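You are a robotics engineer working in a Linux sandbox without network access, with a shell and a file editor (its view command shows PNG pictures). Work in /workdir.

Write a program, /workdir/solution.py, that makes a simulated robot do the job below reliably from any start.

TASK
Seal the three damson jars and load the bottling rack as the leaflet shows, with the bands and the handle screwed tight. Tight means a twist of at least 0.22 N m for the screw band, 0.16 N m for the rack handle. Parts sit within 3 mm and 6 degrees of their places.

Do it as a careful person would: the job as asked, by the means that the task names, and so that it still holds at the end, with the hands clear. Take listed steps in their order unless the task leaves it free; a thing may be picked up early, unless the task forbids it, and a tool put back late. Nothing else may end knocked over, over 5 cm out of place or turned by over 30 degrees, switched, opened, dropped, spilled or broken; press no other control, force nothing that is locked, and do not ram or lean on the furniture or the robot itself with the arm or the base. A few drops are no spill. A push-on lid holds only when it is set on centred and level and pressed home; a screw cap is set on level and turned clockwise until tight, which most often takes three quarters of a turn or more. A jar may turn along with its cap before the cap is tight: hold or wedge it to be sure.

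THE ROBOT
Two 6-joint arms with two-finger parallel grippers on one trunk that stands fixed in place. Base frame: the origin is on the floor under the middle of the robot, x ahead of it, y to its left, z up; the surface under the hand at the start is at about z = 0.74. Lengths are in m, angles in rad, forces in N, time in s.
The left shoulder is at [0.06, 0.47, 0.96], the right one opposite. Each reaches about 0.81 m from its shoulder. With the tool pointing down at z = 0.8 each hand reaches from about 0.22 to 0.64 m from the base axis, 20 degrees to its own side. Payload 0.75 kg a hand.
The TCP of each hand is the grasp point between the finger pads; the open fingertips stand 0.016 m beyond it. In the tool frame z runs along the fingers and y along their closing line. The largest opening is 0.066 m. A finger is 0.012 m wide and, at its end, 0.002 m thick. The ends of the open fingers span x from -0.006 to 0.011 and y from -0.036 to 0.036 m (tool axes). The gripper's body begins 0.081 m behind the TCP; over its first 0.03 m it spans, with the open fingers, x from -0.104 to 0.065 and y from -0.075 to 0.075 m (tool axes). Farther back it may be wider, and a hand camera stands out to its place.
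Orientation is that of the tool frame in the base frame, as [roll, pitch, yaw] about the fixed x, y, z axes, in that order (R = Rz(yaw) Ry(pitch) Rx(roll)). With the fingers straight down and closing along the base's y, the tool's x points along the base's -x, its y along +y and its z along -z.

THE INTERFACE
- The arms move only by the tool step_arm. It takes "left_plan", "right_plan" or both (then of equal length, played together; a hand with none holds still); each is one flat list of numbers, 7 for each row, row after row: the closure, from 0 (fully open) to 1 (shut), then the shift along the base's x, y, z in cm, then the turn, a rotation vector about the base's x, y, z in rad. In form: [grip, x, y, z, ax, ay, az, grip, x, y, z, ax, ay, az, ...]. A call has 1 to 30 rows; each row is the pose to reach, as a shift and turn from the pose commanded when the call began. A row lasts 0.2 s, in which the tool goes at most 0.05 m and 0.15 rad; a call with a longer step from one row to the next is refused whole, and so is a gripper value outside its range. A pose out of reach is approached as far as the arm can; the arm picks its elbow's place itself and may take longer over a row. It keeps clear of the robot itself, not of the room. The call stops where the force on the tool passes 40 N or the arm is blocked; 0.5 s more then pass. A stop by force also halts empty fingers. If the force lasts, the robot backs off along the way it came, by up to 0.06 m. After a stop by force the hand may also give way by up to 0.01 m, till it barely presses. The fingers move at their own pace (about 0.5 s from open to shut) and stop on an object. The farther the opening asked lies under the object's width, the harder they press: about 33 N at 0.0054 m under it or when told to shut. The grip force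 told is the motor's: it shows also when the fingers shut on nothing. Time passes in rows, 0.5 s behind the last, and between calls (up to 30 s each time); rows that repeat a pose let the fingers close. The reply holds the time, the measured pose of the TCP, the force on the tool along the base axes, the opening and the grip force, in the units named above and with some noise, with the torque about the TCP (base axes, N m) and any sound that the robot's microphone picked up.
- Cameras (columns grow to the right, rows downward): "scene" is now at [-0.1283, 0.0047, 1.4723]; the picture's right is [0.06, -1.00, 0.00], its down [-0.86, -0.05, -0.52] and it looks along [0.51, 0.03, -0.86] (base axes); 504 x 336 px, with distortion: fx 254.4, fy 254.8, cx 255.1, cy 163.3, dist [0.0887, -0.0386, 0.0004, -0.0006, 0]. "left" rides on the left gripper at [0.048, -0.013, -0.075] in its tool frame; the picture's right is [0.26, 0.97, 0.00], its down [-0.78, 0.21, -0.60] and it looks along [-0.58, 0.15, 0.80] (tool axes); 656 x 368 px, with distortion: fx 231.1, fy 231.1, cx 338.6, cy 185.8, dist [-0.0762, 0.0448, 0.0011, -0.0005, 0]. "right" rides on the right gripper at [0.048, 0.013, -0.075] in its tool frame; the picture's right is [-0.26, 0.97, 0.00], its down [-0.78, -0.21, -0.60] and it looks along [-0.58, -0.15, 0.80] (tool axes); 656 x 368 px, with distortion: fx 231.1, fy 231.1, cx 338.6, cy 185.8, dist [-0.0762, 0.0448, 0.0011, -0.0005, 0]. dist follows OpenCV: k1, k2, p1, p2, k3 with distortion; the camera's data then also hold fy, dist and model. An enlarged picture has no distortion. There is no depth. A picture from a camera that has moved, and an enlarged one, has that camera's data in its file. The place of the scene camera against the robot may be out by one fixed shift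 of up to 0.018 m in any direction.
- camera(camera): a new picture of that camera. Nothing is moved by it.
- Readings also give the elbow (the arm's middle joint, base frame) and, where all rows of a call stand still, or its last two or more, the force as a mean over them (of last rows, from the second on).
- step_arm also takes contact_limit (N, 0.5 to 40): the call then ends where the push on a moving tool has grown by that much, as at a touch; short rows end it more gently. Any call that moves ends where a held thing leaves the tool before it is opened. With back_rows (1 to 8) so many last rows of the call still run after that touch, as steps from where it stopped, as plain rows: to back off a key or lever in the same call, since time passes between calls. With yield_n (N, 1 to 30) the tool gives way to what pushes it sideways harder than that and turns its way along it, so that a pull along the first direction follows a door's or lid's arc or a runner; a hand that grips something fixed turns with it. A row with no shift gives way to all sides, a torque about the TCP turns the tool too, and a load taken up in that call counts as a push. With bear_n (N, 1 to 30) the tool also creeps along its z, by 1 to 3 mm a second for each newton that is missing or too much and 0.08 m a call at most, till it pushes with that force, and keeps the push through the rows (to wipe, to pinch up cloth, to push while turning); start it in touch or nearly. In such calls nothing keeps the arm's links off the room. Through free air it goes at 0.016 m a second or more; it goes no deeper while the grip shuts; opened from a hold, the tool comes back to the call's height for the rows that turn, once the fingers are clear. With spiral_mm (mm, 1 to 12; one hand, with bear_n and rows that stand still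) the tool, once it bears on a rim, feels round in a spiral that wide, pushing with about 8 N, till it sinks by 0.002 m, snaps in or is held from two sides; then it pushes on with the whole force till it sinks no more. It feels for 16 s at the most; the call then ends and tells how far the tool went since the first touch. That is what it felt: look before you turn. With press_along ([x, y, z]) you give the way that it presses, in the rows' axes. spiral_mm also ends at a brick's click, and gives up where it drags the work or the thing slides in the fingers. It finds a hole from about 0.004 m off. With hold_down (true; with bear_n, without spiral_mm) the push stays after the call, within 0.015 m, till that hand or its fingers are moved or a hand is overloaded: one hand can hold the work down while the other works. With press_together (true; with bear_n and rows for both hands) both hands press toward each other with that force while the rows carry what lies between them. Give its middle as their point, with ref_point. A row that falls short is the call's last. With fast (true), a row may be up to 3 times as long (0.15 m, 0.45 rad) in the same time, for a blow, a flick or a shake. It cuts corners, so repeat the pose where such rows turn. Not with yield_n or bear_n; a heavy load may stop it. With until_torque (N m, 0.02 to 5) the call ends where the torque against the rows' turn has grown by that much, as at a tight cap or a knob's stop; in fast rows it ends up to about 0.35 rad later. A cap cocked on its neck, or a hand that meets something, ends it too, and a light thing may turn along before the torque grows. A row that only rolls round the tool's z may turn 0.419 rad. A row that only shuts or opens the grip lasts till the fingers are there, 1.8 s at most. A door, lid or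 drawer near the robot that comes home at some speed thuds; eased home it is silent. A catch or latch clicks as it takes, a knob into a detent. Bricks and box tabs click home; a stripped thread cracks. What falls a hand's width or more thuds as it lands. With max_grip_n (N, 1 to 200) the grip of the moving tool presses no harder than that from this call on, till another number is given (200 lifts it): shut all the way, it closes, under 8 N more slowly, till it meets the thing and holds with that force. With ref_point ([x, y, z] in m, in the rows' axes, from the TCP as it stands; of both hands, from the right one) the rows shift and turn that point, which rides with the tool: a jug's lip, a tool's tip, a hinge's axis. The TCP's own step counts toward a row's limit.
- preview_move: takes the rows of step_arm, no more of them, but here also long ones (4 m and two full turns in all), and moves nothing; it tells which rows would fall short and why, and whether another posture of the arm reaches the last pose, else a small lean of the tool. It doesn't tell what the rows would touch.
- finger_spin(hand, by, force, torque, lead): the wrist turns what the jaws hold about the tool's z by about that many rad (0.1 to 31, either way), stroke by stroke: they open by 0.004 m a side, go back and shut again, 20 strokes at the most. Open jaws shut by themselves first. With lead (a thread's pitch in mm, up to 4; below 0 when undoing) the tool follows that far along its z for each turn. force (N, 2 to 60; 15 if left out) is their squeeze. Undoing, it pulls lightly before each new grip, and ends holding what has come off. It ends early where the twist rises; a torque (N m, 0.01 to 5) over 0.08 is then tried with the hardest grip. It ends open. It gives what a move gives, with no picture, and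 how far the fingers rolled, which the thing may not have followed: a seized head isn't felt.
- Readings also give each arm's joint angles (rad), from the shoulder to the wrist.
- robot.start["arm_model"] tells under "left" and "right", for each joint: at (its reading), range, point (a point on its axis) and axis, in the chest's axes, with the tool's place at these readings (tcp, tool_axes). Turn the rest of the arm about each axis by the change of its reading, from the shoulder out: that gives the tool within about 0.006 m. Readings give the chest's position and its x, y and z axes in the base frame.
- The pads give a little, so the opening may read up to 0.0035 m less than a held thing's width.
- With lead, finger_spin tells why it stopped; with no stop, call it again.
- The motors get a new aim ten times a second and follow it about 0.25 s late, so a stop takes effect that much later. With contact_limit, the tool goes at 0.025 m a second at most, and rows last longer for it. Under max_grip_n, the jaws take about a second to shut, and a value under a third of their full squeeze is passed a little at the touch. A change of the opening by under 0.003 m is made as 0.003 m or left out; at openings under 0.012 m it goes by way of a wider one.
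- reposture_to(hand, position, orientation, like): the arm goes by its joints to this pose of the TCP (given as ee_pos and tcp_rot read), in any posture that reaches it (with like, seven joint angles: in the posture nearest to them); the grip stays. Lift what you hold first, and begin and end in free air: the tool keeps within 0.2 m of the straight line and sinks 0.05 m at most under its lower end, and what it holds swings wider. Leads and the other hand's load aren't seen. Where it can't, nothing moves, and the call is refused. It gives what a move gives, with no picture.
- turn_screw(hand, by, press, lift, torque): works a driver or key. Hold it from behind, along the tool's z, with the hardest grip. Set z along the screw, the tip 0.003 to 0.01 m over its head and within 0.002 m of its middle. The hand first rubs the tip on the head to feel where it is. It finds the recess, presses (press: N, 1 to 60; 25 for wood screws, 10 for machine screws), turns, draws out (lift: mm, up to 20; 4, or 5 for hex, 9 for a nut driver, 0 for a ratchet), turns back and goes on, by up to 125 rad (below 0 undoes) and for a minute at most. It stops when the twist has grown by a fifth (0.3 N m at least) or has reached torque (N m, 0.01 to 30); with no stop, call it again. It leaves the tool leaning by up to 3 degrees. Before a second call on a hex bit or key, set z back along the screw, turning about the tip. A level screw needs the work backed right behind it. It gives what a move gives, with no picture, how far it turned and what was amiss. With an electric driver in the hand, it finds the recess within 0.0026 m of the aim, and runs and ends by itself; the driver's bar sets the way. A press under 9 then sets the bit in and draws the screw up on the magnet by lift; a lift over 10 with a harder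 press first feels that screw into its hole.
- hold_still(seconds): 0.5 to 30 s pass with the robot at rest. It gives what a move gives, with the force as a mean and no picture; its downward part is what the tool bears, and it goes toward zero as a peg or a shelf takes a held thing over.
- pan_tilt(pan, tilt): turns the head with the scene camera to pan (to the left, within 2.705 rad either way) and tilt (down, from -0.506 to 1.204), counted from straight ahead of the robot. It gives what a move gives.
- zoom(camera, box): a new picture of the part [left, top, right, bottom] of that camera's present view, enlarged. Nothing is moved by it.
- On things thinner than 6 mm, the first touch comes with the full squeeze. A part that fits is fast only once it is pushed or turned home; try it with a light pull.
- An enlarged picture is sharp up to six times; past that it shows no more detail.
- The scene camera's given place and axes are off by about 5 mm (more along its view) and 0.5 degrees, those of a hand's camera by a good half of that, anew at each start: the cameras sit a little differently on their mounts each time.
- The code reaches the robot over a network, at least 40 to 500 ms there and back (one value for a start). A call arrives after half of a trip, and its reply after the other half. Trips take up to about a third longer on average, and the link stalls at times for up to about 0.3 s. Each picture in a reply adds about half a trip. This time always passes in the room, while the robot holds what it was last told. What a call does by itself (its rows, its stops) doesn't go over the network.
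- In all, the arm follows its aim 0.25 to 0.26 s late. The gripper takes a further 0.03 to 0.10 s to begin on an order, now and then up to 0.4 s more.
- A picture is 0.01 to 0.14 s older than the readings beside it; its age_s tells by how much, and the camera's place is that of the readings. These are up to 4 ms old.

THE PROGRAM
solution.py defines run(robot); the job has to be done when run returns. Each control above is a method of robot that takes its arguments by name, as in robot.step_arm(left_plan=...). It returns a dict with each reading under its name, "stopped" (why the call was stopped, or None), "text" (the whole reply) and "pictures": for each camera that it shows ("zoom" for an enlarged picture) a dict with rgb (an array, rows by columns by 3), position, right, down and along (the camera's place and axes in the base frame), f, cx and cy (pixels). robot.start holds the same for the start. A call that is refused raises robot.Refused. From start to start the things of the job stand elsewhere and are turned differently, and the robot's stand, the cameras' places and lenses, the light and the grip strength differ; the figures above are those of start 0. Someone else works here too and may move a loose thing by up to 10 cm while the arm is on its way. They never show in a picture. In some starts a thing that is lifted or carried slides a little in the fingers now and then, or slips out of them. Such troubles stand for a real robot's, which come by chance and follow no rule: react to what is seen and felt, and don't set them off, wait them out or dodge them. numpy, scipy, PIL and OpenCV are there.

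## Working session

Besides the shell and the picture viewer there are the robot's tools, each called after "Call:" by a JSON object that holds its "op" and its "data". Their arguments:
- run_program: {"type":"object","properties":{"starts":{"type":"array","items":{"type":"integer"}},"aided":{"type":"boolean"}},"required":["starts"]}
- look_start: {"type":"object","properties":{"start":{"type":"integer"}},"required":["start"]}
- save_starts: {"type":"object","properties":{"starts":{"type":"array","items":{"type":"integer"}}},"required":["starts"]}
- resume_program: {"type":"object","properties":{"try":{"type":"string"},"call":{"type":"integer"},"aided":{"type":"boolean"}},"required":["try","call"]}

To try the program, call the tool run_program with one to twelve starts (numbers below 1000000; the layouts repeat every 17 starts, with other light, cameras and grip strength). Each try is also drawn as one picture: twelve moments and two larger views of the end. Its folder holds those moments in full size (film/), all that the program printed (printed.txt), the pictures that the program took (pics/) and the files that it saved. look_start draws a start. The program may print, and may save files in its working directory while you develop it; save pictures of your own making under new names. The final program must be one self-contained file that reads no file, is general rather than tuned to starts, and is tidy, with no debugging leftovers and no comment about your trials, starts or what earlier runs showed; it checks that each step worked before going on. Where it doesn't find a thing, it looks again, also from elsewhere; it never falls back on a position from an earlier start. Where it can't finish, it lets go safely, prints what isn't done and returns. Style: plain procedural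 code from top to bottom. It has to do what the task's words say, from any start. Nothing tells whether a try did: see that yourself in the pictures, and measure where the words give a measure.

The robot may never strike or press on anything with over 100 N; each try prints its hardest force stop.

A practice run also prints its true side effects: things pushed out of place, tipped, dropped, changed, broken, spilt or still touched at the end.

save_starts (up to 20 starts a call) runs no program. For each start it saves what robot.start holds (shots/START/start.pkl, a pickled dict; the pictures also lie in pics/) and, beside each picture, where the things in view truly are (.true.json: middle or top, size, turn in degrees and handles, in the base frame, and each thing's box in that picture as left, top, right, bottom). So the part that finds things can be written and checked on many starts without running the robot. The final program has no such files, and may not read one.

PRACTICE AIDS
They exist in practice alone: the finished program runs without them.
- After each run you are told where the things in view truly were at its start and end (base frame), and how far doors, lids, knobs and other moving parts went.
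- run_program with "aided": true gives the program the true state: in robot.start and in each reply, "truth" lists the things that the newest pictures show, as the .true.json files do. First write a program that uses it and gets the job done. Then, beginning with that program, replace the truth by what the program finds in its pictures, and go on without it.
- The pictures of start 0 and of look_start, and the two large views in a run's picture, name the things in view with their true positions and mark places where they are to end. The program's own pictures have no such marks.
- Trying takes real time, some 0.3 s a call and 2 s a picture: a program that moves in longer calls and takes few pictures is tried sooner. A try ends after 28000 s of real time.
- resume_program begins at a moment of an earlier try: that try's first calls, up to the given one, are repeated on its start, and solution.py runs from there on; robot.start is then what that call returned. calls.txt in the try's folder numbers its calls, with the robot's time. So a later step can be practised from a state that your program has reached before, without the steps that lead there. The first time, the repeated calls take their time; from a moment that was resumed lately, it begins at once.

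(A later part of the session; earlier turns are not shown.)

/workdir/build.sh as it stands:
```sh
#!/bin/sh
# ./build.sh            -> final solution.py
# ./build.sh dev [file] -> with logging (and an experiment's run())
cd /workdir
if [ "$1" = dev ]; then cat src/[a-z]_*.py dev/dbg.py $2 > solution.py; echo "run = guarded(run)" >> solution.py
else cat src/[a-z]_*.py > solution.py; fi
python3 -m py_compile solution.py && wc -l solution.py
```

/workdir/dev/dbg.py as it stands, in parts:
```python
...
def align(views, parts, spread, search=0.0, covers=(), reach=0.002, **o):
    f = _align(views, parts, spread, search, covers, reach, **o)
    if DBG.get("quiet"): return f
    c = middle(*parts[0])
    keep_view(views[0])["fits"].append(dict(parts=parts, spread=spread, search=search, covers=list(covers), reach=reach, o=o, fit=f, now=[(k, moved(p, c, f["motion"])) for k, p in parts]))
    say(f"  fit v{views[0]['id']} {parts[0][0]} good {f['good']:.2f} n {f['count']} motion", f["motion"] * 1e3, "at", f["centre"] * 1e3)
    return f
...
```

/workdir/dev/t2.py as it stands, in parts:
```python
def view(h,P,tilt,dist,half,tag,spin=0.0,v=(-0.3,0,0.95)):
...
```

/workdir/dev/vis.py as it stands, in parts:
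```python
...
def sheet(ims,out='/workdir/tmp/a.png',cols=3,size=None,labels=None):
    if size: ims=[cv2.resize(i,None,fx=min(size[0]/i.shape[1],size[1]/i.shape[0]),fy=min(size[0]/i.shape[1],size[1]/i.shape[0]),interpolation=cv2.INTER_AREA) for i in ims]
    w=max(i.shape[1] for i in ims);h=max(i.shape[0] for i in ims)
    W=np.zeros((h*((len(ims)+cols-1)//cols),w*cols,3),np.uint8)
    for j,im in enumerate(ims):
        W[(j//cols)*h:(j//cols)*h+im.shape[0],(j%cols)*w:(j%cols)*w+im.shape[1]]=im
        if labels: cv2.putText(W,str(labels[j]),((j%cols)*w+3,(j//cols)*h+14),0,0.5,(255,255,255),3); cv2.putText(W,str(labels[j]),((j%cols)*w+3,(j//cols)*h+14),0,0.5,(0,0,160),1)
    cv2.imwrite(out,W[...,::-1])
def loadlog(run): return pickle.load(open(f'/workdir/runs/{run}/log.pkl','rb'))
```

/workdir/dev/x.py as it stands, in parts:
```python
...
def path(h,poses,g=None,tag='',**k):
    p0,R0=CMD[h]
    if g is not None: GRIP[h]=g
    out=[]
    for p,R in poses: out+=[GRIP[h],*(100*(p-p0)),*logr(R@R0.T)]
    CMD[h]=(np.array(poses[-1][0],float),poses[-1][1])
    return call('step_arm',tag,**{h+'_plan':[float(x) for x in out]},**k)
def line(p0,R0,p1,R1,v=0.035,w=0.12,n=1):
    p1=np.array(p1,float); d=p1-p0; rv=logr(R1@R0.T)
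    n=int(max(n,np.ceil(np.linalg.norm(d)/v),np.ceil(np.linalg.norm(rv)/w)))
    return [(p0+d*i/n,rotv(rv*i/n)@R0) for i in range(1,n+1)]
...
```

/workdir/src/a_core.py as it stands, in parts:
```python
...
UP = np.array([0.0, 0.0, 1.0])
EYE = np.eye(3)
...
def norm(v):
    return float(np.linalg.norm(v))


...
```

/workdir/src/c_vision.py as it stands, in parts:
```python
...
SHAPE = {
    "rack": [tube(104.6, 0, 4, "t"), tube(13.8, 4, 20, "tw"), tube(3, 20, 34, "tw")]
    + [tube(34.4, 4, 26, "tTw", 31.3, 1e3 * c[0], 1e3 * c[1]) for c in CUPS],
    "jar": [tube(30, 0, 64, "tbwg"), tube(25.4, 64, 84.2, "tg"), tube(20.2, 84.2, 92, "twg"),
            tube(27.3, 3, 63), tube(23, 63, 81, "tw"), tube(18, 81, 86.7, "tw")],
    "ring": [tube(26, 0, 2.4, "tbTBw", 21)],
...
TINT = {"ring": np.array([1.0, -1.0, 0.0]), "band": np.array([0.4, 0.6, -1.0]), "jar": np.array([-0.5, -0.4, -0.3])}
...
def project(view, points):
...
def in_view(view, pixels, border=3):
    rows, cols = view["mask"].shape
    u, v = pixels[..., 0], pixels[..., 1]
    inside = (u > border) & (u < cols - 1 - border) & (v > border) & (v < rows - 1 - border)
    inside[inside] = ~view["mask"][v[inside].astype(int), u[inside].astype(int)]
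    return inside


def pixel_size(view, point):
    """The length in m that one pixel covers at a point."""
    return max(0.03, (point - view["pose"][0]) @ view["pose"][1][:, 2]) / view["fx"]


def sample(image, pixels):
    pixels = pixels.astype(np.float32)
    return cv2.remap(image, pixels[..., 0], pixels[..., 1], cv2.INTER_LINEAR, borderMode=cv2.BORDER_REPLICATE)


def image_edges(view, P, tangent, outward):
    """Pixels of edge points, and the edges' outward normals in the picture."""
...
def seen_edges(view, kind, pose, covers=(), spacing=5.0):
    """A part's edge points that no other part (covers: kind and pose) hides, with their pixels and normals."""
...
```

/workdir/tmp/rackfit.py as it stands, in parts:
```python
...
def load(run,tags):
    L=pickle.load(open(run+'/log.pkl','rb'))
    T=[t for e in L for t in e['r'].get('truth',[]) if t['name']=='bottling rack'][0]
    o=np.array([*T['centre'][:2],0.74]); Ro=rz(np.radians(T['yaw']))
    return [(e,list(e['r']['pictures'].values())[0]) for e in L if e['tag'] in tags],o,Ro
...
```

Call:
{"op": "run_program", "data": {"starts": [35,37], "aided": true}}

```text
start 35: the program ran to its end; ended at 252 s after 119 calls; force stops 0; side effects: none; picture: runs/009_start35/film.png
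truly, at the start (base frame, m): bottling rack middle [0.444, -0.022, 0.757], turned -94.0 degrees; damson jar middle [0.405, 0.176, 0.786], turned -22.0 degrees; rubber ring middle [0.461, -0.271, 0.759], turned -80.0 degrees; glass lid middle [0.365, -0.521, 0.745], turned 113.0 degrees; damson jar middle [0.618, -0.049, 0.786], turned 34.0 degrees; rubber ring middle [0.475, -0.355, 0.759], turned -81.0 degrees; glass lid middle [0.32, -0.217, 0.745], turned 130.0 degrees; damson jar middle [0.504, 0.227, 0.786], turned -133.0 degrees; rubber ring middle [0.491, -0.437, 0.759], turned -77.0 degrees; glass lid middle [0.326, -0.366, 0.745], turned 92.0 degrees; bottling thermometer middle [0.374, -0.378, 0.752], turned -57.0 degrees; screw band middle [0.301, 0.446, 0.751], turned -70.0 degrees; screw band middle [0.374, 0.282, 0.751], turned 77.0 degrees; screw band middle [0.606, 0.241, 0.751], turned 137.0 degrees; rack handle middle [0.57, -0.43, 0.756], turned 35.0 degrees; ring rest middle [0.475, -0.355, 0.749], turned -80.0 degrees
truly, at the end (base frame, m): bottling rack middle [0.444, -0.022, 0.757], turned -94.0 degrees; damson jar middle [0.405, 0.176, 0.786], turned -22.0 degrees; rubber ring middle [0.461, -0.271, 0.759], turned -80.0 degrees; glass lid middle [0.365, -0.521, 0.745], turned 113.0 degrees; damson jar middle [0.618, -0.049, 0.786], turned 34.0 degrees; rubber ring middle [0.475, -0.355, 0.759], turned -81.0 degrees; glass lid middle [0.32, -0.217, 0.745], turned 130.0 degrees; damson jar middle [0.504, 0.227, 0.786], turned -133.0 degrees; rubber ring middle [0.491, -0.437, 0.759], turned -77.0 degrees; glass lid middle [0.326, -0.366, 0.745], turned 92.0 degrees; bottling thermometer middle [0.374, -0.378, 0.752], turned -57.0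 degrees; screw band middle [0.301, 0.446, 0.751], turned -70.0 degrees; screw band middle [0.374, 0.282, 0.751], turned 77.0 degrees; screw band middle [0.606, 0.241, 0.751], turned 137.0 degrees; rack handle middle [0.57, -0.43, 0.756], turned 35.0 degrees; peg block middle [0.575, -0.287, 0.775], turned -80.0 degrees
440.8 -15.2 757. ]
[35]   fit v11 rack good 0.71 n 310 motion [-0.4  0.3  0.5  0.1 -0.7  2.9] at [440.4 -14.9 757.5]
[37]   fit v12 rack good 0.62 n 315 motion [ 0.7 -0.3 -0.3  1.7 -0.1 -4.9] at [441.5 -15.8 756.7]
[39]   fit v13 rack good 0.72 n 309 motion [-0.3  0.4  0.4  0.7 -2.2  0.2] at [439.8 -15.8 757.4]
[39]   solve [0.5 0.5 0.4 0.6 0.4 0.2 0.4 0.4 0.4 0.4 0.3 0.5 0.4 0.4] [440.2 -16.1 740. ]
[40] right errors [-9.2 -3.6  0.8 58.2 12.8 39.9  0.   9.8 -2.6 13.1 17.5 -0.   2.1 -0.3 -1.3  8.5  1.4 -2.3  3.7  4.5 -4.3  2.1 -3.6  0.8] fingers [-1.7 -3.6  2.5]
[42]   fit v14 jar good 0.32 n 581 motion [-6.8  6.5  1.  -4.3 -1.8 -0. ] at [398.2 182.5 787. ]
[44]   fit v15 jar good 0.55 n 472 motion [-4.4  5.6  2.7 -2.   0.9  0. ] at [400.6 181.6 788.7]
[46]   fit v16 jar good 0.48 n 526 motion [-3.9  4.8  2.3 -2.9 -4.3  0. ] at [401.1 180.8 788.3]
[48]   fit v17 jar good 0.53 n 571 motion [-4.1  5.5  2.4  0.2  0.9  0. ] at [400.9 181.5 788.4]
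[50]   fit v18 jar good 0.62 n 418 motion [-3.4  5.1  0.5 -1.4  1.1 -0. ] at [614.6 -43.9 786.5]
[52]   fit v19 jar good 0.66 n 425 motion [-3.1  5.7  0.4 -0.5 -0.8  0. ] at [614.9 -43.3 786.4]
[54]   fit v20 jar good 0.41 n 581 motion [-5.9  5.5 -3.1 -0.7  2.6  0. ] at [498.1 232.5 782.9]
[56]   fit v21 jar good 0.42 n 466 motion [-1.8  3.6 -1.5  3.2 -0.6  0. ] at [502.2 230.6 784.5]
[58]   fit v22 jar good 0.38 n 527 motion [-1.9  3.1 -1.7  3.6 -1.2  0. ] at [502.1 230.1 784.3]
[60]   fit v23 jar good 0.48 n 425 motion [-1.2  2.2 -0.8  0.3 -0.2 -0. ] at [502.8 229.2 785.2]
[69] travel [0.5 0.4 0.9] settle 6 [ 0.8 -0.1 -1.9] later [ 0.9  0.1 -1.9] down [ 1.2 -0.5  0.8]
[75] travel [1.4 0.3 1.3] settle 3 [-0.4  0.1  1.4] later [-0.4 -0.6  1.8] down [ 1.1  0.4 -0.4]
[81] travel [-1.   0.6  1. ] settle 3 [-0.5 -0.  -0.5] later [-0.  -0.6  0.6] down [ 0.2  0.8 -1.1]
[88] travel [0.  1.8 4.3] settle 4 [0.2 0.3 1.4] later [ 0.8 -0.3  1.4] down [ 0.4 -0.1  1.2]
[95] travel [-0.1  0.7 -1.5] settle 4 [ 0.1  0.  -0.1] later [ 0.1 -0.2  0.2] down [-0.7  1.2 -1. ]
[101] travel [-0.2 -0.1  3.8] settle 3 [-0.5  0.3 -0.4] later [-0.6 -0.   0. ] down [ 0.5 -0.7 -3.1]
[108] travel [0.5 0.5 0.8] settle 4 [ 0.1 -0.5  1.7] later [-0.1 -0.5  1.5] down [-0.4  0.1 -2.5]
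[117] travel [-0.5  0.3 -2.5] settle 6 [-0.2  0.2 -0.6] later [ 0.   0.2 -0.2] down [-0.4  1.  -1.8]
[117] [-0.7  1.1  3.9 -0.  -3.9 -0.6] [1.1 0.4 2.6 1.2 1.2 0.7]
[118] REPLY every row is in reach 
every row is in reach
(373, 656, 3)
[119] real time 158 cpu 8 pictures 24

start 37: the program ran to its end; ended at 245 s after 112 calls; force stops 0; side effects: none; picture: runs/009_start37/film.png
truly, at the start (base frame, m): bottling rack middle [0.497, 0.093, 0.757], turned -91.0 degrees; damson jar middle [0.426, 0.261, 0.786], turned 64.0 degrees; rubber ring middle [0.499, -0.113, 0.759], turned -81.0 degrees; glass lid middle [0.414, -0.112, 0.745], turned -163.0 degrees; damson jar middle [0.616, 0.269, 0.786], turned 88.0 degrees; rubber ring middle [0.513, -0.197, 0.759], turned -81.0 degrees; glass lid middle [0.372, -0.206, 0.745], turned 165.0 degrees; damson jar middle [0.541, 0.559, 0.786], turned -156.0 degrees; rubber ring middle [0.525, -0.283, 0.759], turned -86.0 degrees; glass lid middle [0.359, -0.293, 0.745], turned -27.0 degrees; bottling thermometer middle [0.556, 0.085, 0.793], turned -138.0 degrees; screw band middle [0.394, 0.515, 0.751], turned 92.0 degrees; screw band middle [0.695, 0.484, 0.751], turned 11.0 degrees; screw band middle [0.373, 0.393, 0.751], turned -65.0 degrees; rack handle middle [0.438, -0.334, 0.756], turned 19.0 degrees; ring rest middle [0.513, -0.197, 0.749], turned -81.0 degrees
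truly, at the end (base frame, m): bottling rack middle [0.497, 0.093, 0.757], turned -91.0 degrees; damson jar middle [0.426, 0.261, 0.786], turned 64.0 degrees; rubber ring middle [0.499, -0.113, 0.759], turned -81.0 degrees; glass lid middle [0.414, -0.112, 0.745], turned -163.0 degrees; damson jar middle [0.616, 0.269, 0.786], turned 88.0 degrees; rubber ring middle [0.513, -0.197, 0.759], turned -81.0 degrees; glass lid middle [0.372, -0.206, 0.745], turned 165.0 degrees; damson jar middle [0.541, 0.559, 0.786], turned -156.0 degrees; rubber ring middle [0.525, -0.283, 0.759], turned -86.0 degrees; glass lid middle [0.359, -0.293, 0.745], turned -27.0 degrees; bottling thermometer middle [0.556, 0.085, 0.793], turned -138.0 degrees; screw band middle [0.394, 0.515, 0.751], turned 92.0 degrees; screw band middle [0.695, 0.484, 0.751], turned 11.0 degrees; screw band middle [0.373, 0.393, 0.751], turned -65.0 degrees; rack handle middle [0.438, -0.334, 0.756], turned 19.0 degrees; peg block middle [0.635, -0.15, 0.775], turned -90.0 degrees
rack good 0.83 n 289 motion [-1.4 -0.4  0.9  1.6  0.5  0.5] at [493.4  91.9 757.9]
[38]   solve [0.5 0.2 1.  0.7 0.7 0.6 0.3 0.3 0.3 0.3 0.3 0.2 0.2 0.7] [494.8  92.4 740. ]
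[39] right errors [-18.1  -1.9   5.5  56.8  26.   15.9   0.   -3.5 -25.    8.9 -16.5   0.    1.4  -2.8   1.1   2.6   1.7  -4.2   0.7   1.8   0.8  -1.2  -1.1   0.3] fingers [ 0.6 -1.7 -0.1]
[41]   fit v14 jar good 0.40 n 560 motion [-1.8 -0.5  0.9  0.7  2.2  0. ] at [424.2 260.5 786.9]
[43]   fit v15 jar good 0.52 n 447 motion [-0.9 -0.6  1.1 -1.9 -2.3  0. ] at [425.1 260.4 787.1]
[45]   fit v16 jar good 0.42 n 513 motion [-0.7 -0.7  0.3 -1.9  0.4 -0. ] at [425.3 260.3 786.3]
[47]   fit v17 jar good 0.45 n 614 motion [-1.1  0.   1.2  4.5  2.5  0. ] at [424.9 261.  787.2]
[49]   fit v18 jar good 0.47 n 458 motion [-1.5 -1.2  0.3  0.2 -1.3 -0. ] at [614.5 267.8 786.3]
[51]   fit v19 jar good 0.32 n 540 motion [-0.8 -1.5  6.5  0.2  0.2 -0. ] at [615.2 267.5 792.5]
[53]   fit v20 jar good 0.63 n 420 motion [-1.  -1.6  0.3 -3.4  1.1 -0. ] at [615.  267.4 786.3]
[55]   fit v21 jar good 0.46 n 480 motion [-1.2 -1.5 -0.3 -0.8 -1.   0. ] at [614.8 267.5 785.7]
[57]   fit v22 jar good 0.37 n 597 motion [ 0.8 -3.6 -0.7  1.4 -0.8  0. ] at [541.8 555.4 785.3]
[59]   fit v23 jar good 0.47 n 449 motion [-0.2 -0.5  0.7  6.1  2.7 -0. ] at [540.8 558.5 786.7]
[61]   fit v24 jar good 0.43 n 532 motion [-0.3 -0.9  0.4  3.6  0.7 -0. ] at [540.7 558.1 786.4]
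[64]   fit v25 jar good 0.34 n 581 motion [-2.3 -1.9 -0.3 -5.1  0.9  0. ] at [538.7 557.1 785.7]
[69] travel [0.3 1.1 3. ] settle 1 [ 0.  -0.1 -0.4] later [ 0.4 -0.2 -0.1] down [ 0.1  0.4 -0.9]
[73] travel [-0.3 -1.2  0.1] settle 1 [ 0.2 -0.5 -0.2] later [ 0.2 -0.5 -0.1] down [-0.9  0.5 -2. ]
[82] travel [-0.3  0.9 -1.7] settle 6 [ 0.9 -1.2  0.6] later [ 0.9 -1.4  2. ] down [ 0.1 -0.5 -2.1]
[88] travel [-0.2  0.3 -2.2] settle 3 [ 0.5 -0.3 -0. ] later [ 0.6 -0.3  0.1] down [-0.4  0.3 -0.6]
[97] travel [ 1.8 -0.3  1.5] settle 6 [ 1.1 -0.9  2. ] later [ 1.3 -1.   2.2] down [ 0.9 -0.8  2.9]
[101] travel [ 0.7  0.7 -0. ] settle 1 [ 0.  -0.1  0.1] later [ 0.3 -0.1  0.4] down [-0.1  0.1  2.6]
[105] travel [-1.4 -0.3 -0.3] settle 1 [-0.4  0.3  0. ] later [-0.3  0.1  0.2] down [-0.6 -0.  -1.6]
[110] travel [-1.2  1.9  0. ] settle 2 [ 0.3  0.1 -0. ] later [0.3 0.  0.1] down [0.  0.3 3.2]
[110] [-0.2 -3.6  8.2 -3.  -6.1  0.8] [ 0.2  1.3 -2.3 -1.2  0.5 -1.1]
[111] REPLY every row is in reach 
every row is in reach
(373, 656, 3)
[112] real time 154 cpu 8 pictures 26
```

```bash
cd /workdir
cat >> dev/vis.py <<'E'
def mkview(d):
    rgb=cv2.imdecode(d['jpg'],1)[...,::-1].copy()
    v=dict(d,rgb=rgb,log=cv2.GaussianBlur(np.log(rgb.astype(np.float32)+20),(0,0),0.8),mask=np.unpackbits(d['mask'])[:d['shape'][0]*d['shape'][1]].reshape(d['shape'])>0)
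    return v
def findrun(run):
    g=sorted(glob.glob(f'/workdir/runs/*{run}')); return os.path.basename(g[-1])
def crop(view,parts,covers=(),size=380,pad=20,gamma=0.8,dots=True,around=None):
    im=((view['rgb']/255.)**gamma*255); im[view['mask']]+=(0,0,25); im=np.clip(im,0,255).astype(np.uint8)
    pts=[seen_edges(view,k,pose,list(covers)+parts[:i]+parts[i+1:])[1] for i,(k,pose) in enumerate(parts)]; A=np.vstack(pts) if around is None else project(view,around); A=A[in_view(dict(view,mask=view['mask']&False),A)]
    if not len(A): A=np.array([[0,0],im.shape[1::-1]])
    a=np.maximum(0,A.min(0)-pad).astype(int); b=np.minimum(im.shape[1::-1],A.max(0)+pad).astype(int)
    k=size/max(b-a); im=cv2.resize(im[a[1]:b[1],a[0]:b[0]],None,fx=k,fy=k,interpolation=cv2.INTER_CUBIC if k>1 else cv2.INTER_AREA)
    for i,p in enumerate(pts if dots else []):
        for u in ((p-a+.5)*k)[in_view(view,p)].astype(int): cv2.circle(im,(int(u[0]),int(u[1])),int(size>500),[(0,255,255),(255,255,0),(255,0,255)][i%3],-1)
    return im
E
cat > tmp/fits.py <<'E'
# fits.py RUN [kinds|-] [from view] [to view] [size] : sheet of logged fits
exec(open('/workdir/dev/vis.py').read())
a=sys.argv[1:]+[None]*5; L=loadlog(findrun(a[0])); ims=[];lab=[]; size=int(a[4] or 320)
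for i,d in enumerate(L['views']):
    if not int(a[2] or 0)<=i<=int(a[3] or 9999): continue
    for f in d['fits']:
        if a[1] in(None,'-') or f['parts'][0][0] in a[1].split(','):
            ims.append(crop(mkview(d),f['now'],f['covers'],size)); lab.append(f"v{i} {f['parts'][0][0]} {f['fit']['good']:.2f}")
sheet(ims[:36],cols=min(len(ims),max(1,1600//size)),labels=lab)
E
python3 tmp/fits.py 009_start37 jar 0 99 390
```

```text
(no output)
```

View /workdir/tmp/a.png

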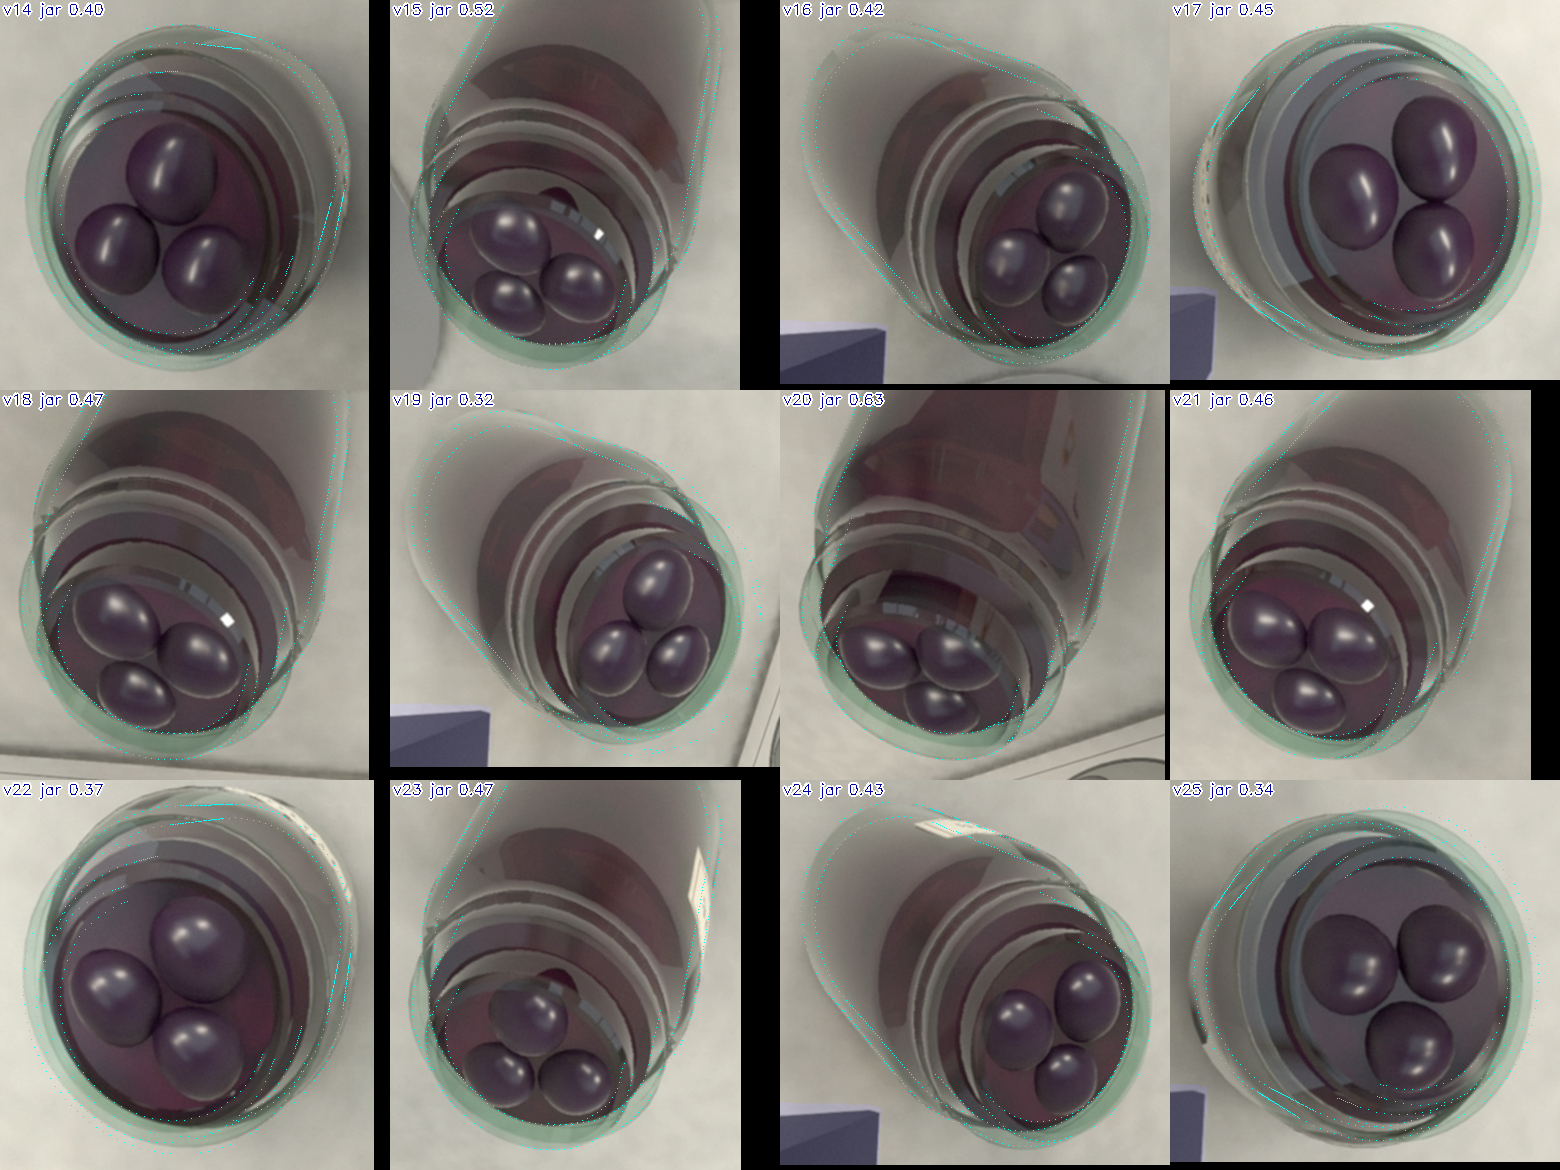

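```bash
cd /workdir; cat > tmp/j3.py <<'E'
exec(open('/workdir/dev/vis.py').read())
G=[]
for run in('009_start35','009_start37'):
    L=loadlog(run); g={}
    for d in L['views']:
        for f in d['fits']:
            if f['parts'][0][0]=='jar': g.setdefault(tuple(f['parts'][0][1][0]),[]).append((mkview(d),f['fit']['pose']))
    G+=list(g.values())
full=SHAPE['jar']; D=[]
for S in G:
    p=np.median([s[1][0] for s in S],0); pose=(p,EYE); V=[s[0] for s in S]
    SHAPE['jar']=full[:3]; TINT['jar']=np.array([-1.5,1.0,-0.3])
    f=align(V,[('jar',pose)],[.003,.003,.003,.002,.002,.002],reach=0.0012); print(len(V),f['good'],f['pose'][0]*1e3,f['motion']*1e3)
    for v in V:
        f1=align([v],[('jar',f['pose'])],[.003,.003,.0005,.002,.002,.002],reach=0.001); print('    ',round(f1['good'],2),f1['motion'][:3]*1e3); D.append((v,f1['pose']))
pickle.dump([({k:v[k] for k in v if isinstance(k,str)},p) for v,p in D],open('tmp/j3.pkl','wb'))
R=np.arange(16,31.01,.2)/1e3; Z=np.arange(58,95,.2)/1e3; ims=[]
for lo,hi in((0,40),(40,75),(75,105),(105,140),(140,180)):
    M=np.zeros((len(Z),len(R),3))
    for v,pose in D:
        e=v['pose'][0]-pose[0]; a0=np.arctan2(e[1],e[0]); A=a0+np.radians(np.r_[np.linspace(lo,hi,10),-np.linspace(lo,hi,10)])
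        rad=np.stack([np.cos(A),np.sin(A),0*A],1)
        P=pose[0]+R[None,:,None,None]*rad[None,None]+Z[:,None,None,None]*UP
        P=P.reshape(-1,3); T=np.tile(rad[:,[1,0,2]]*[-1,1,0],(len(R)*len(Z),1)); O=np.tile(rad,(len(R)*len(Z),1))
        p,n=image_edges(v,P,T,O); s=0.0003/pixel_size(v,pose[0]+.08*UP)
        d=(sample(v['log'],(p+s*n).reshape(len(Z),-1,2))-sample(v['log'],(p-s*n).reshape(len(Z),-1,2))).mean(-1)
        M[...,0]+=np.tanh(d/0.08).reshape(len(Z),len(R),-1).mean(2)/len(D)
    m=M[::-1,:,0]; im=np.dstack([255-np.clip(-m,0,1)*255,255-np.abs(m)*255,255-np.clip(m,0,1)*255]).astype(np.uint8); im=cv2.resize(im,None,fx=4,fy=4)
    for r in range(16,31,2): cv2.line(im,(int((r-16)*20+2),0),(int((r-16)*20+2),999),(170,170,170)); cv2.putText(im,str(r),(int((r-16)*20+2),735),0,.4,(0,0,0))
    for z in range(60,95,4): y=int((94.8-z)*20+2); cv2.line(im,(0,y),(999,y),(170,170,170)); cv2.putText(im,str(z),(0,y),0,.4,(0,0,0))
    ims.append(im)
sheet(ims,cols=5,labels=['near 0-40','40-75','75-105','105-140','far'])
E
python3 tmp/j3.py
```

```text
4 0.4126419064820156 [400.52 181.09 742.33] [-0.15 -0.44 -0.03  0.12  0.79  0.  ]
     0.58 [ 0.02 -0.12 -0.42]
     0.49 [-0.15  0.56  0.36]
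     0.47 [ 1.23 -0.08 -0.48]
     0.5 [-0.61  0.42 -0.64]
2 0.5070196981597365 [614.33 -43.48 740.77] [-0.45  0.2   0.32 -0.69 -0.26 -0.  ]
     0.63 [ 0.49 -0.89 -0.54]
     0.59 [ 0.79 -0.05 -0.41]
4 0.27973385781770493 [501.9  230.21 738.38] [-0.29 -0.23 -0.04 -0.98 -0.11 -0.  ]
     0.27 [-0.35  0.41 -0.08]
     0.46 [ 0.73  0.04 -0.31]
     0.36 [ 0.09 -0.11 -0.04]
     0.5 [ 0.91 -1.12  0.75]
4 0.40037904311715145 [424.24 260.58 741.43] [-0.65  0.16  0.43 -0.4   2.75 -0.  ]
     0.55 [-0.14 -0.04 -0.43]
     0.51 [ 1.22  0.06 -0.7 ]
     0.47 [ 1.04 -0.08 -0.85]
     0.49 [-0.25  0.16 -0.49]
4 0.37199892648523886 [615.03 267.12 740.13] [ 0.12 -0.33 -0.19 -0.51 -0.14 -0.  ]
     0.44 [ 0.29  0.23 -0.73]
     0.29 [-0.1   0.13 -0.94]
     0.62 [ 0.23 -0.18 -0.08]
     0.41 [-0.19 -0.1  -0.71]
4 0.3763963564495707 [540.36 558.02 740.91] [-0.27  0.46  0.86 -0.87  1.3  -0.  ]
     0.49 [-0.05 -0.17 -0.26]
     0.49 [ 0.41  0.74 -0.32]
     0.41 [ 0.62  0.53 -0.56]
     0.42 [-0.01 -0.03 -0.57]
```

View /workdir/tmp/a.png

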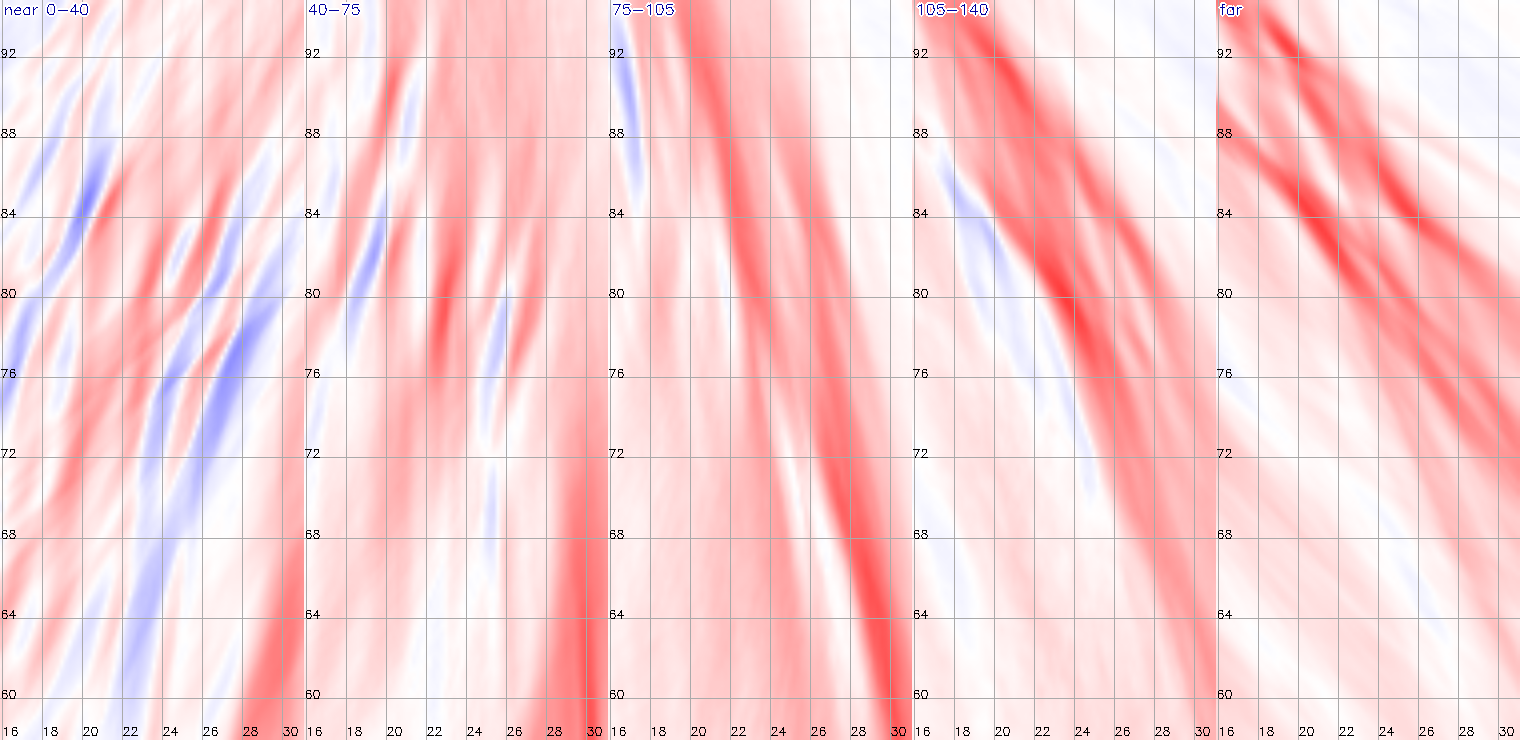

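```bash
cd /workdir; cat > tmp/j4.py <<'E'
exec(open('/workdir/dev/vis.py').read())
D=pickle.load(open('tmp/j3.pkl','rb'))
ARCS=[(20.1,84.3,0,50,-1),(23,80.6,20,130,1),(20.2,91.7,110,180,1),(25.5,84,95,180,1),(27.3,77.5,0,40,-1),(30,62,75,105,1),(20.3,84.3,145,180,1)]
def pts(v,p):
    e=v['pose'][0]-p; a0=np.arctan2(e[1],e[0]); P=[];T=[];O=[]
    for r,z,lo,hi,s in ARCS:
        A=np.radians(np.arange(lo+2,hi,4)); A=a0+np.r_[A,-A]; rad=np.stack([np.cos(A),np.sin(A),0*A],1)
        P.append(p+rad*r/1e3+z*UP/1e3);T.append(rad[:,[1,0,2]]*[-1,1,0]);O.append(rad*s)
    return np.vstack(P),np.vstack(T),np.vstack(O)
def best(v,p0):
    P,T,O=pts(v,p0); p,n=image_edges(v,P,T,O); J=np.stack([project(v,P+1e-4*d)-p for d in EYE],-1)/1e-4
    g=np.stack(np.meshgrid(np.arange(-3,3.1,.25),np.arange(-3,3.1,.25),np.arange(-1.5,1.6,.5)),-1).reshape(-1,3)/1e3
    q=p+np.einsum('pij,sj->spi',J,g); s=0.0003/pixel_size(v,p0+.08*UP); L=v['log'].mean(2)
    sc=np.tanh((sample(L,q+s*n)-sample(L,q-s*n))/0.08).mean(1)-0.02*(g[:,2]*1e3)**2
    i=sc.argmax(); far=np.linalg.norm(g-g[i],axis=1)>.0017
    return p0+g[i],sc[i],sc[far].max()
R=np.arange(16,31.01,.2)/1e3; Z=np.arange(58,95,.2)/1e3; ims=[]
E_=[best(v,p[0]) for v,p in D]
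for (v,p),e in zip(D,E_):
    c=v['pose'][0]-e[0]-.085*UP; print(v['id'],e[0]*1e3,round(e[1],2),round(e[2],2),'elev %.0f'%np.degrees(np.arctan2(c[2],norm(c[:2]))))
for lo,hi in((0,30),(30,60),(60,90),(90,120),(120,150),(150,180)):
    M=np.zeros((len(Z),len(R)))
    for (v,_),(p0,_,_) in zip(D,E_):
        e=v['pose'][0]-p0; a0=np.arctan2(e[1],e[0]); A=a0+np.radians(np.r_[np.linspace(lo,hi,8),-np.linspace(lo,hi,8)])
        rad=np.stack([np.cos(A),np.sin(A),0*A],1)
        P=(p0+R[None,:,None,None]*rad[None,None]+Z[:,None,None,None]*UP).reshape(-1,3); T=np.tile(rad[:,[1,0,2]]*[-1,1,0],(len(R)*len(Z),1)); O=np.tile(rad,(len(R)*len(Z),1))
        p,n=image_edges(v,P,T,O); s=0.0003/pixel_size(v,p0+.08*UP)
        d=(sample(v['log'],(p+s*n).reshape(len(Z),-1,2))-sample(v['log'],(p-s*n).reshape(len(Z),-1,2))).mean(-1)
        M+=np.tanh(d/0.08).reshape(len(Z),len(R),-1).mean(2)/len(D)
    m=M[::-1]; im=np.dstack([255-np.clip(-m,0,1)*255,255-np.abs(m)*255,255-np.clip(m,0,1)*255]).astype(np.uint8); im=cv2.resize(im,None,fx=4,fy=4)
    for r in range(16,31,2): cv2.line(im,(int((r-16)*20+2),0),(int((r-16)*20+2),999),(170,170,170)); cv2.putText(im,str(r),(int((r-16)*20+2),555),0,.4,(0,0,0))
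    for z in range(60,95,4): y=int((94.8-z)*20+2); cv2.line(im,(0,y),(999,y),(170,170,170)); cv2.putText(im,str(z),(0,y),0,.4,(0,0,0))
    ims.append(im[:560])
    pk=(np.abs(M)==cv2.dilate(np.abs(M),np.ones((15,5))))&(np.abs(M)>.45); print(lo,hi,[(round(R[j]*1e3,1).item(),round(Z[i]*1e3,1).item(),round(M[i,j],2).item()) for i,j in zip(*np.where(pk))])
sheet(ims,cols=6)
pickle.dump([(v,(e[0],EYE)) for (v,_),e in zip(D,E_)],open('tmp/j4.pkl','wb'))
E
python3 tmp/j4.py
```

```text
Traceback (most recent call last):
  File "/workdir/tmp/j4.py", line 20, in <module>
    c=v['pose'][0]-e[0]-.085*UP; print(v['id'],e[0]*1e3,round(e[1],2),round(e[2],2),'elev %.0f'%np.degrees(np.arctan2(c[2],norm(c[:2]))))
                                       ~^^^^^^
KeyError: 'id'
```

View /workdir/tmp/a.png

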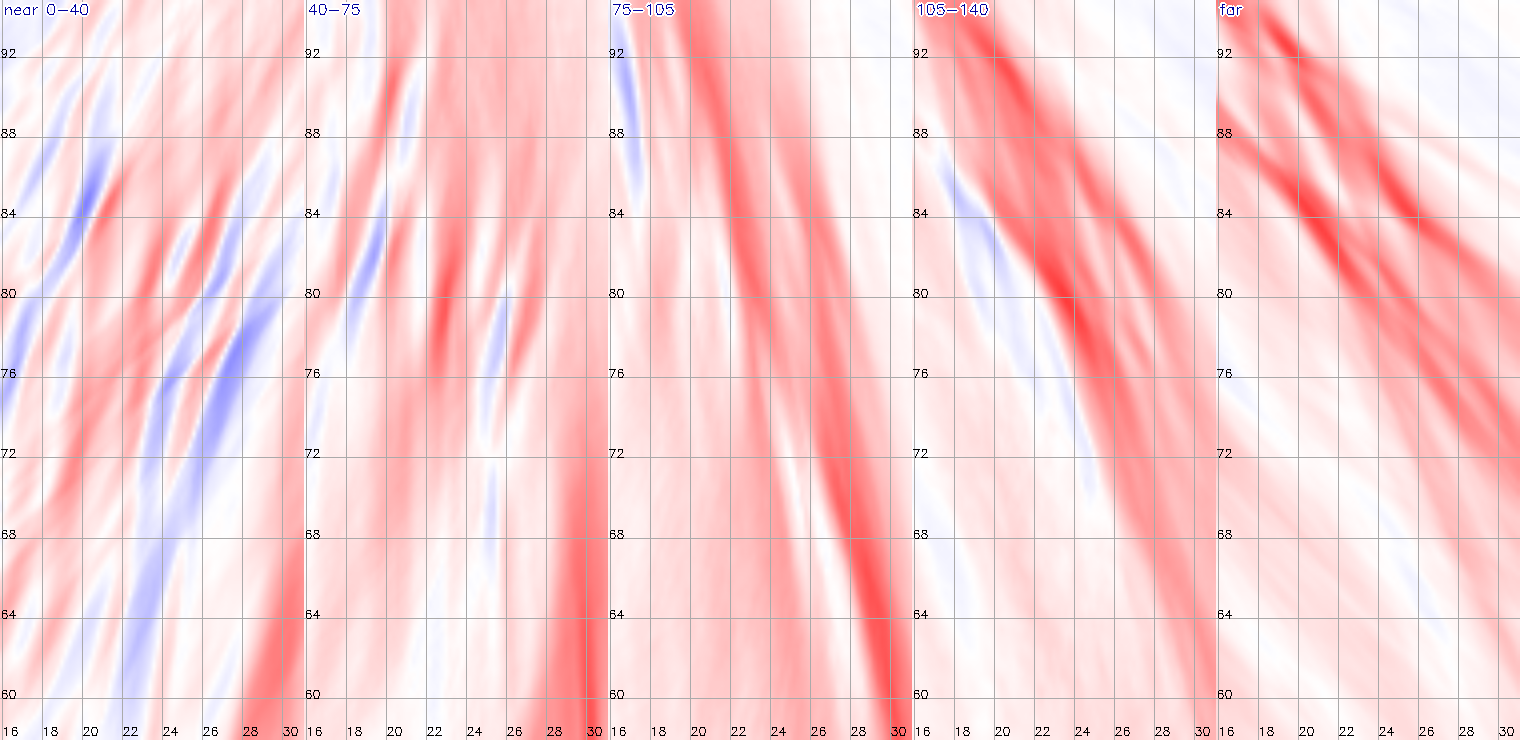

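```bash
cd /workdir; sed -i "s/print(v\['id'\],/print(v['call'],/" tmp/j4.py; python3 tmp/j4.py
```

```text
42 [400.97 180.43 742.9 ] 0.74 0.52 elev 75
44 [400.65 181.69 743.18] 0.89 0.75 elev 52
46 [401.2  180.74 742.34] 0.81 0.56 elev 57
48 [400.32 181.79 742.18] 0.69 0.47 elev 68
50 [614.78 -43.92 740.73] 0.69 0.63 elev 37
52 [614.12 -42.85 741.36] 0.53 0.46 elev 33
54 [498.56 231.82 737.8 ] 0.38 0.33 elev 75
56 [500.9  232.44 739.07] 0.49 0.44 elev 53
58 [500.76 231.71 738.84] 0.47 0.46 elev 57
60 [502.55 226.59 738.63] 0.55 0.5 elev 41
41 [424.74 260.27 742.01] 0.73 0.53 elev 73
43 [424.75 260.66 741.73] 0.86 0.67 elev 49
45 [424.32 260.51 741.58] 0.85 0.74 elev 56
47 [424.79 261.03 741.94] 0.66 0.53 elev 72
49 [614.11 267.87 740.91] 0.75 0.66 elev 51
51 [614.23 267.48 740.69] 0.83 0.73 elev 57
53 [614.46 268.07 741.06] 0.69 0.59 elev 39
55 [614.36 268.   740.93] 0.85 0.79 elev 55
57 [541.01 558.04 741.65] 0.77 0.56 elev 73
59 [540.22 558.13 741.58] 0.9 0.79 elev 49
61 [540.32 557.89 741.35] 0.89 0.79 elev 56
64 [540.57 558.64 741.34] 0.7 0.59 elev 73
0 30 [(28.8, 60.0, 0.63), (16.0, 64.8, 0.54), (22.6, 65.2, -0.51), (19.4, 72.2, 0.54), (23.2, 72.6, -0.54), (25.8, 72.8, -0.64), (19.8, 74.6, 0.57), (23.8, 75.4, -0.61), (22.8, 75.8, 0.68), (25.6, 76.4, 0.7), (27.4, 77.6, -0.67), (26.8, 77.8, 0.75), (17.0, 78.8, -0.66), (25.0, 79.8, 0.55), (26.4, 80.4, -0.82), (23.4, 81.4, 0.75), (26.2, 82.8, 0.74), (20.8, 84.0, 0.82), (20.0, 84.4, -0.79), (27.4, 86.2, 0.46), (26.6, 89.0, 0.5)]
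30 60 [(27.8, 58.6, 0.53), (29.4, 63.6, 0.64), (29.8, 66.6, 0.59), (26.6, 77.8, 0.81), (25.6, 79.2, -0.57), (24.8, 79.4, 0.53), (23.2, 81.0, 0.91), (18.4, 82.8, 0.57), (20.6, 83.4, 0.66), (20.0, 84.2, -0.6), (26.2, 84.2, 0.59), (19.0, 87.2, 0.52), (20.0, 90.2, 0.57)]
60 90 [(29.4, 60.8, 0.73), (30.2, 61.4, 0.81), (29.2, 65.6, 0.71), (25.6, 71.8, -0.46), (23.8, 72.4, 0.55), (25.2, 74.2, -0.47), (26.8, 78.8, 0.73), (23.2, 80.0, 0.85), (18.8, 83.6, 0.45), (26.0, 84.2, 0.66), (20.6, 92.2, 0.54), (18.0, 93.0, 0.53)]
90 120 [(29.0, 65.4, 0.83), (28.2, 67.8, 0.83), (24.8, 77.0, 0.72), (23.0, 80.8, 0.7), (26.0, 83.8, 0.77), (20.4, 91.2, 0.73), (17.8, 92.4, 0.73)]
120 150 [(27.0, 75.2, 0.58), (29.0, 75.4, 0.49), (25.6, 79.4, 0.57), (23.2, 80.4, 0.73), (21.0, 83.4, 0.7), (25.8, 83.8, 0.8), (23.2, 86.8, 0.5), (21.6, 87.2, 0.49), (22.4, 88.0, 0.49), (18.0, 92.0, 0.52), (19.6, 92.2, 0.82), (17.0, 94.2, 0.58)]
150 180 [(29.8, 74.4, 0.56), (26.8, 76.2, 0.57), (25.2, 79.8, 0.68), (28.2, 81.8, 0.5), (21.6, 82.6, 0.77), (25.6, 83.8, 0.74), (20.4, 84.4, 0.78), (18.6, 86.0, 0.56), (23.6, 87.8, 0.56), (18.8, 88.2, 0.48), (21.6, 88.2, 0.59), (19.6, 92.2, 0.85), (17.0, 94.0, 0.59)]
```

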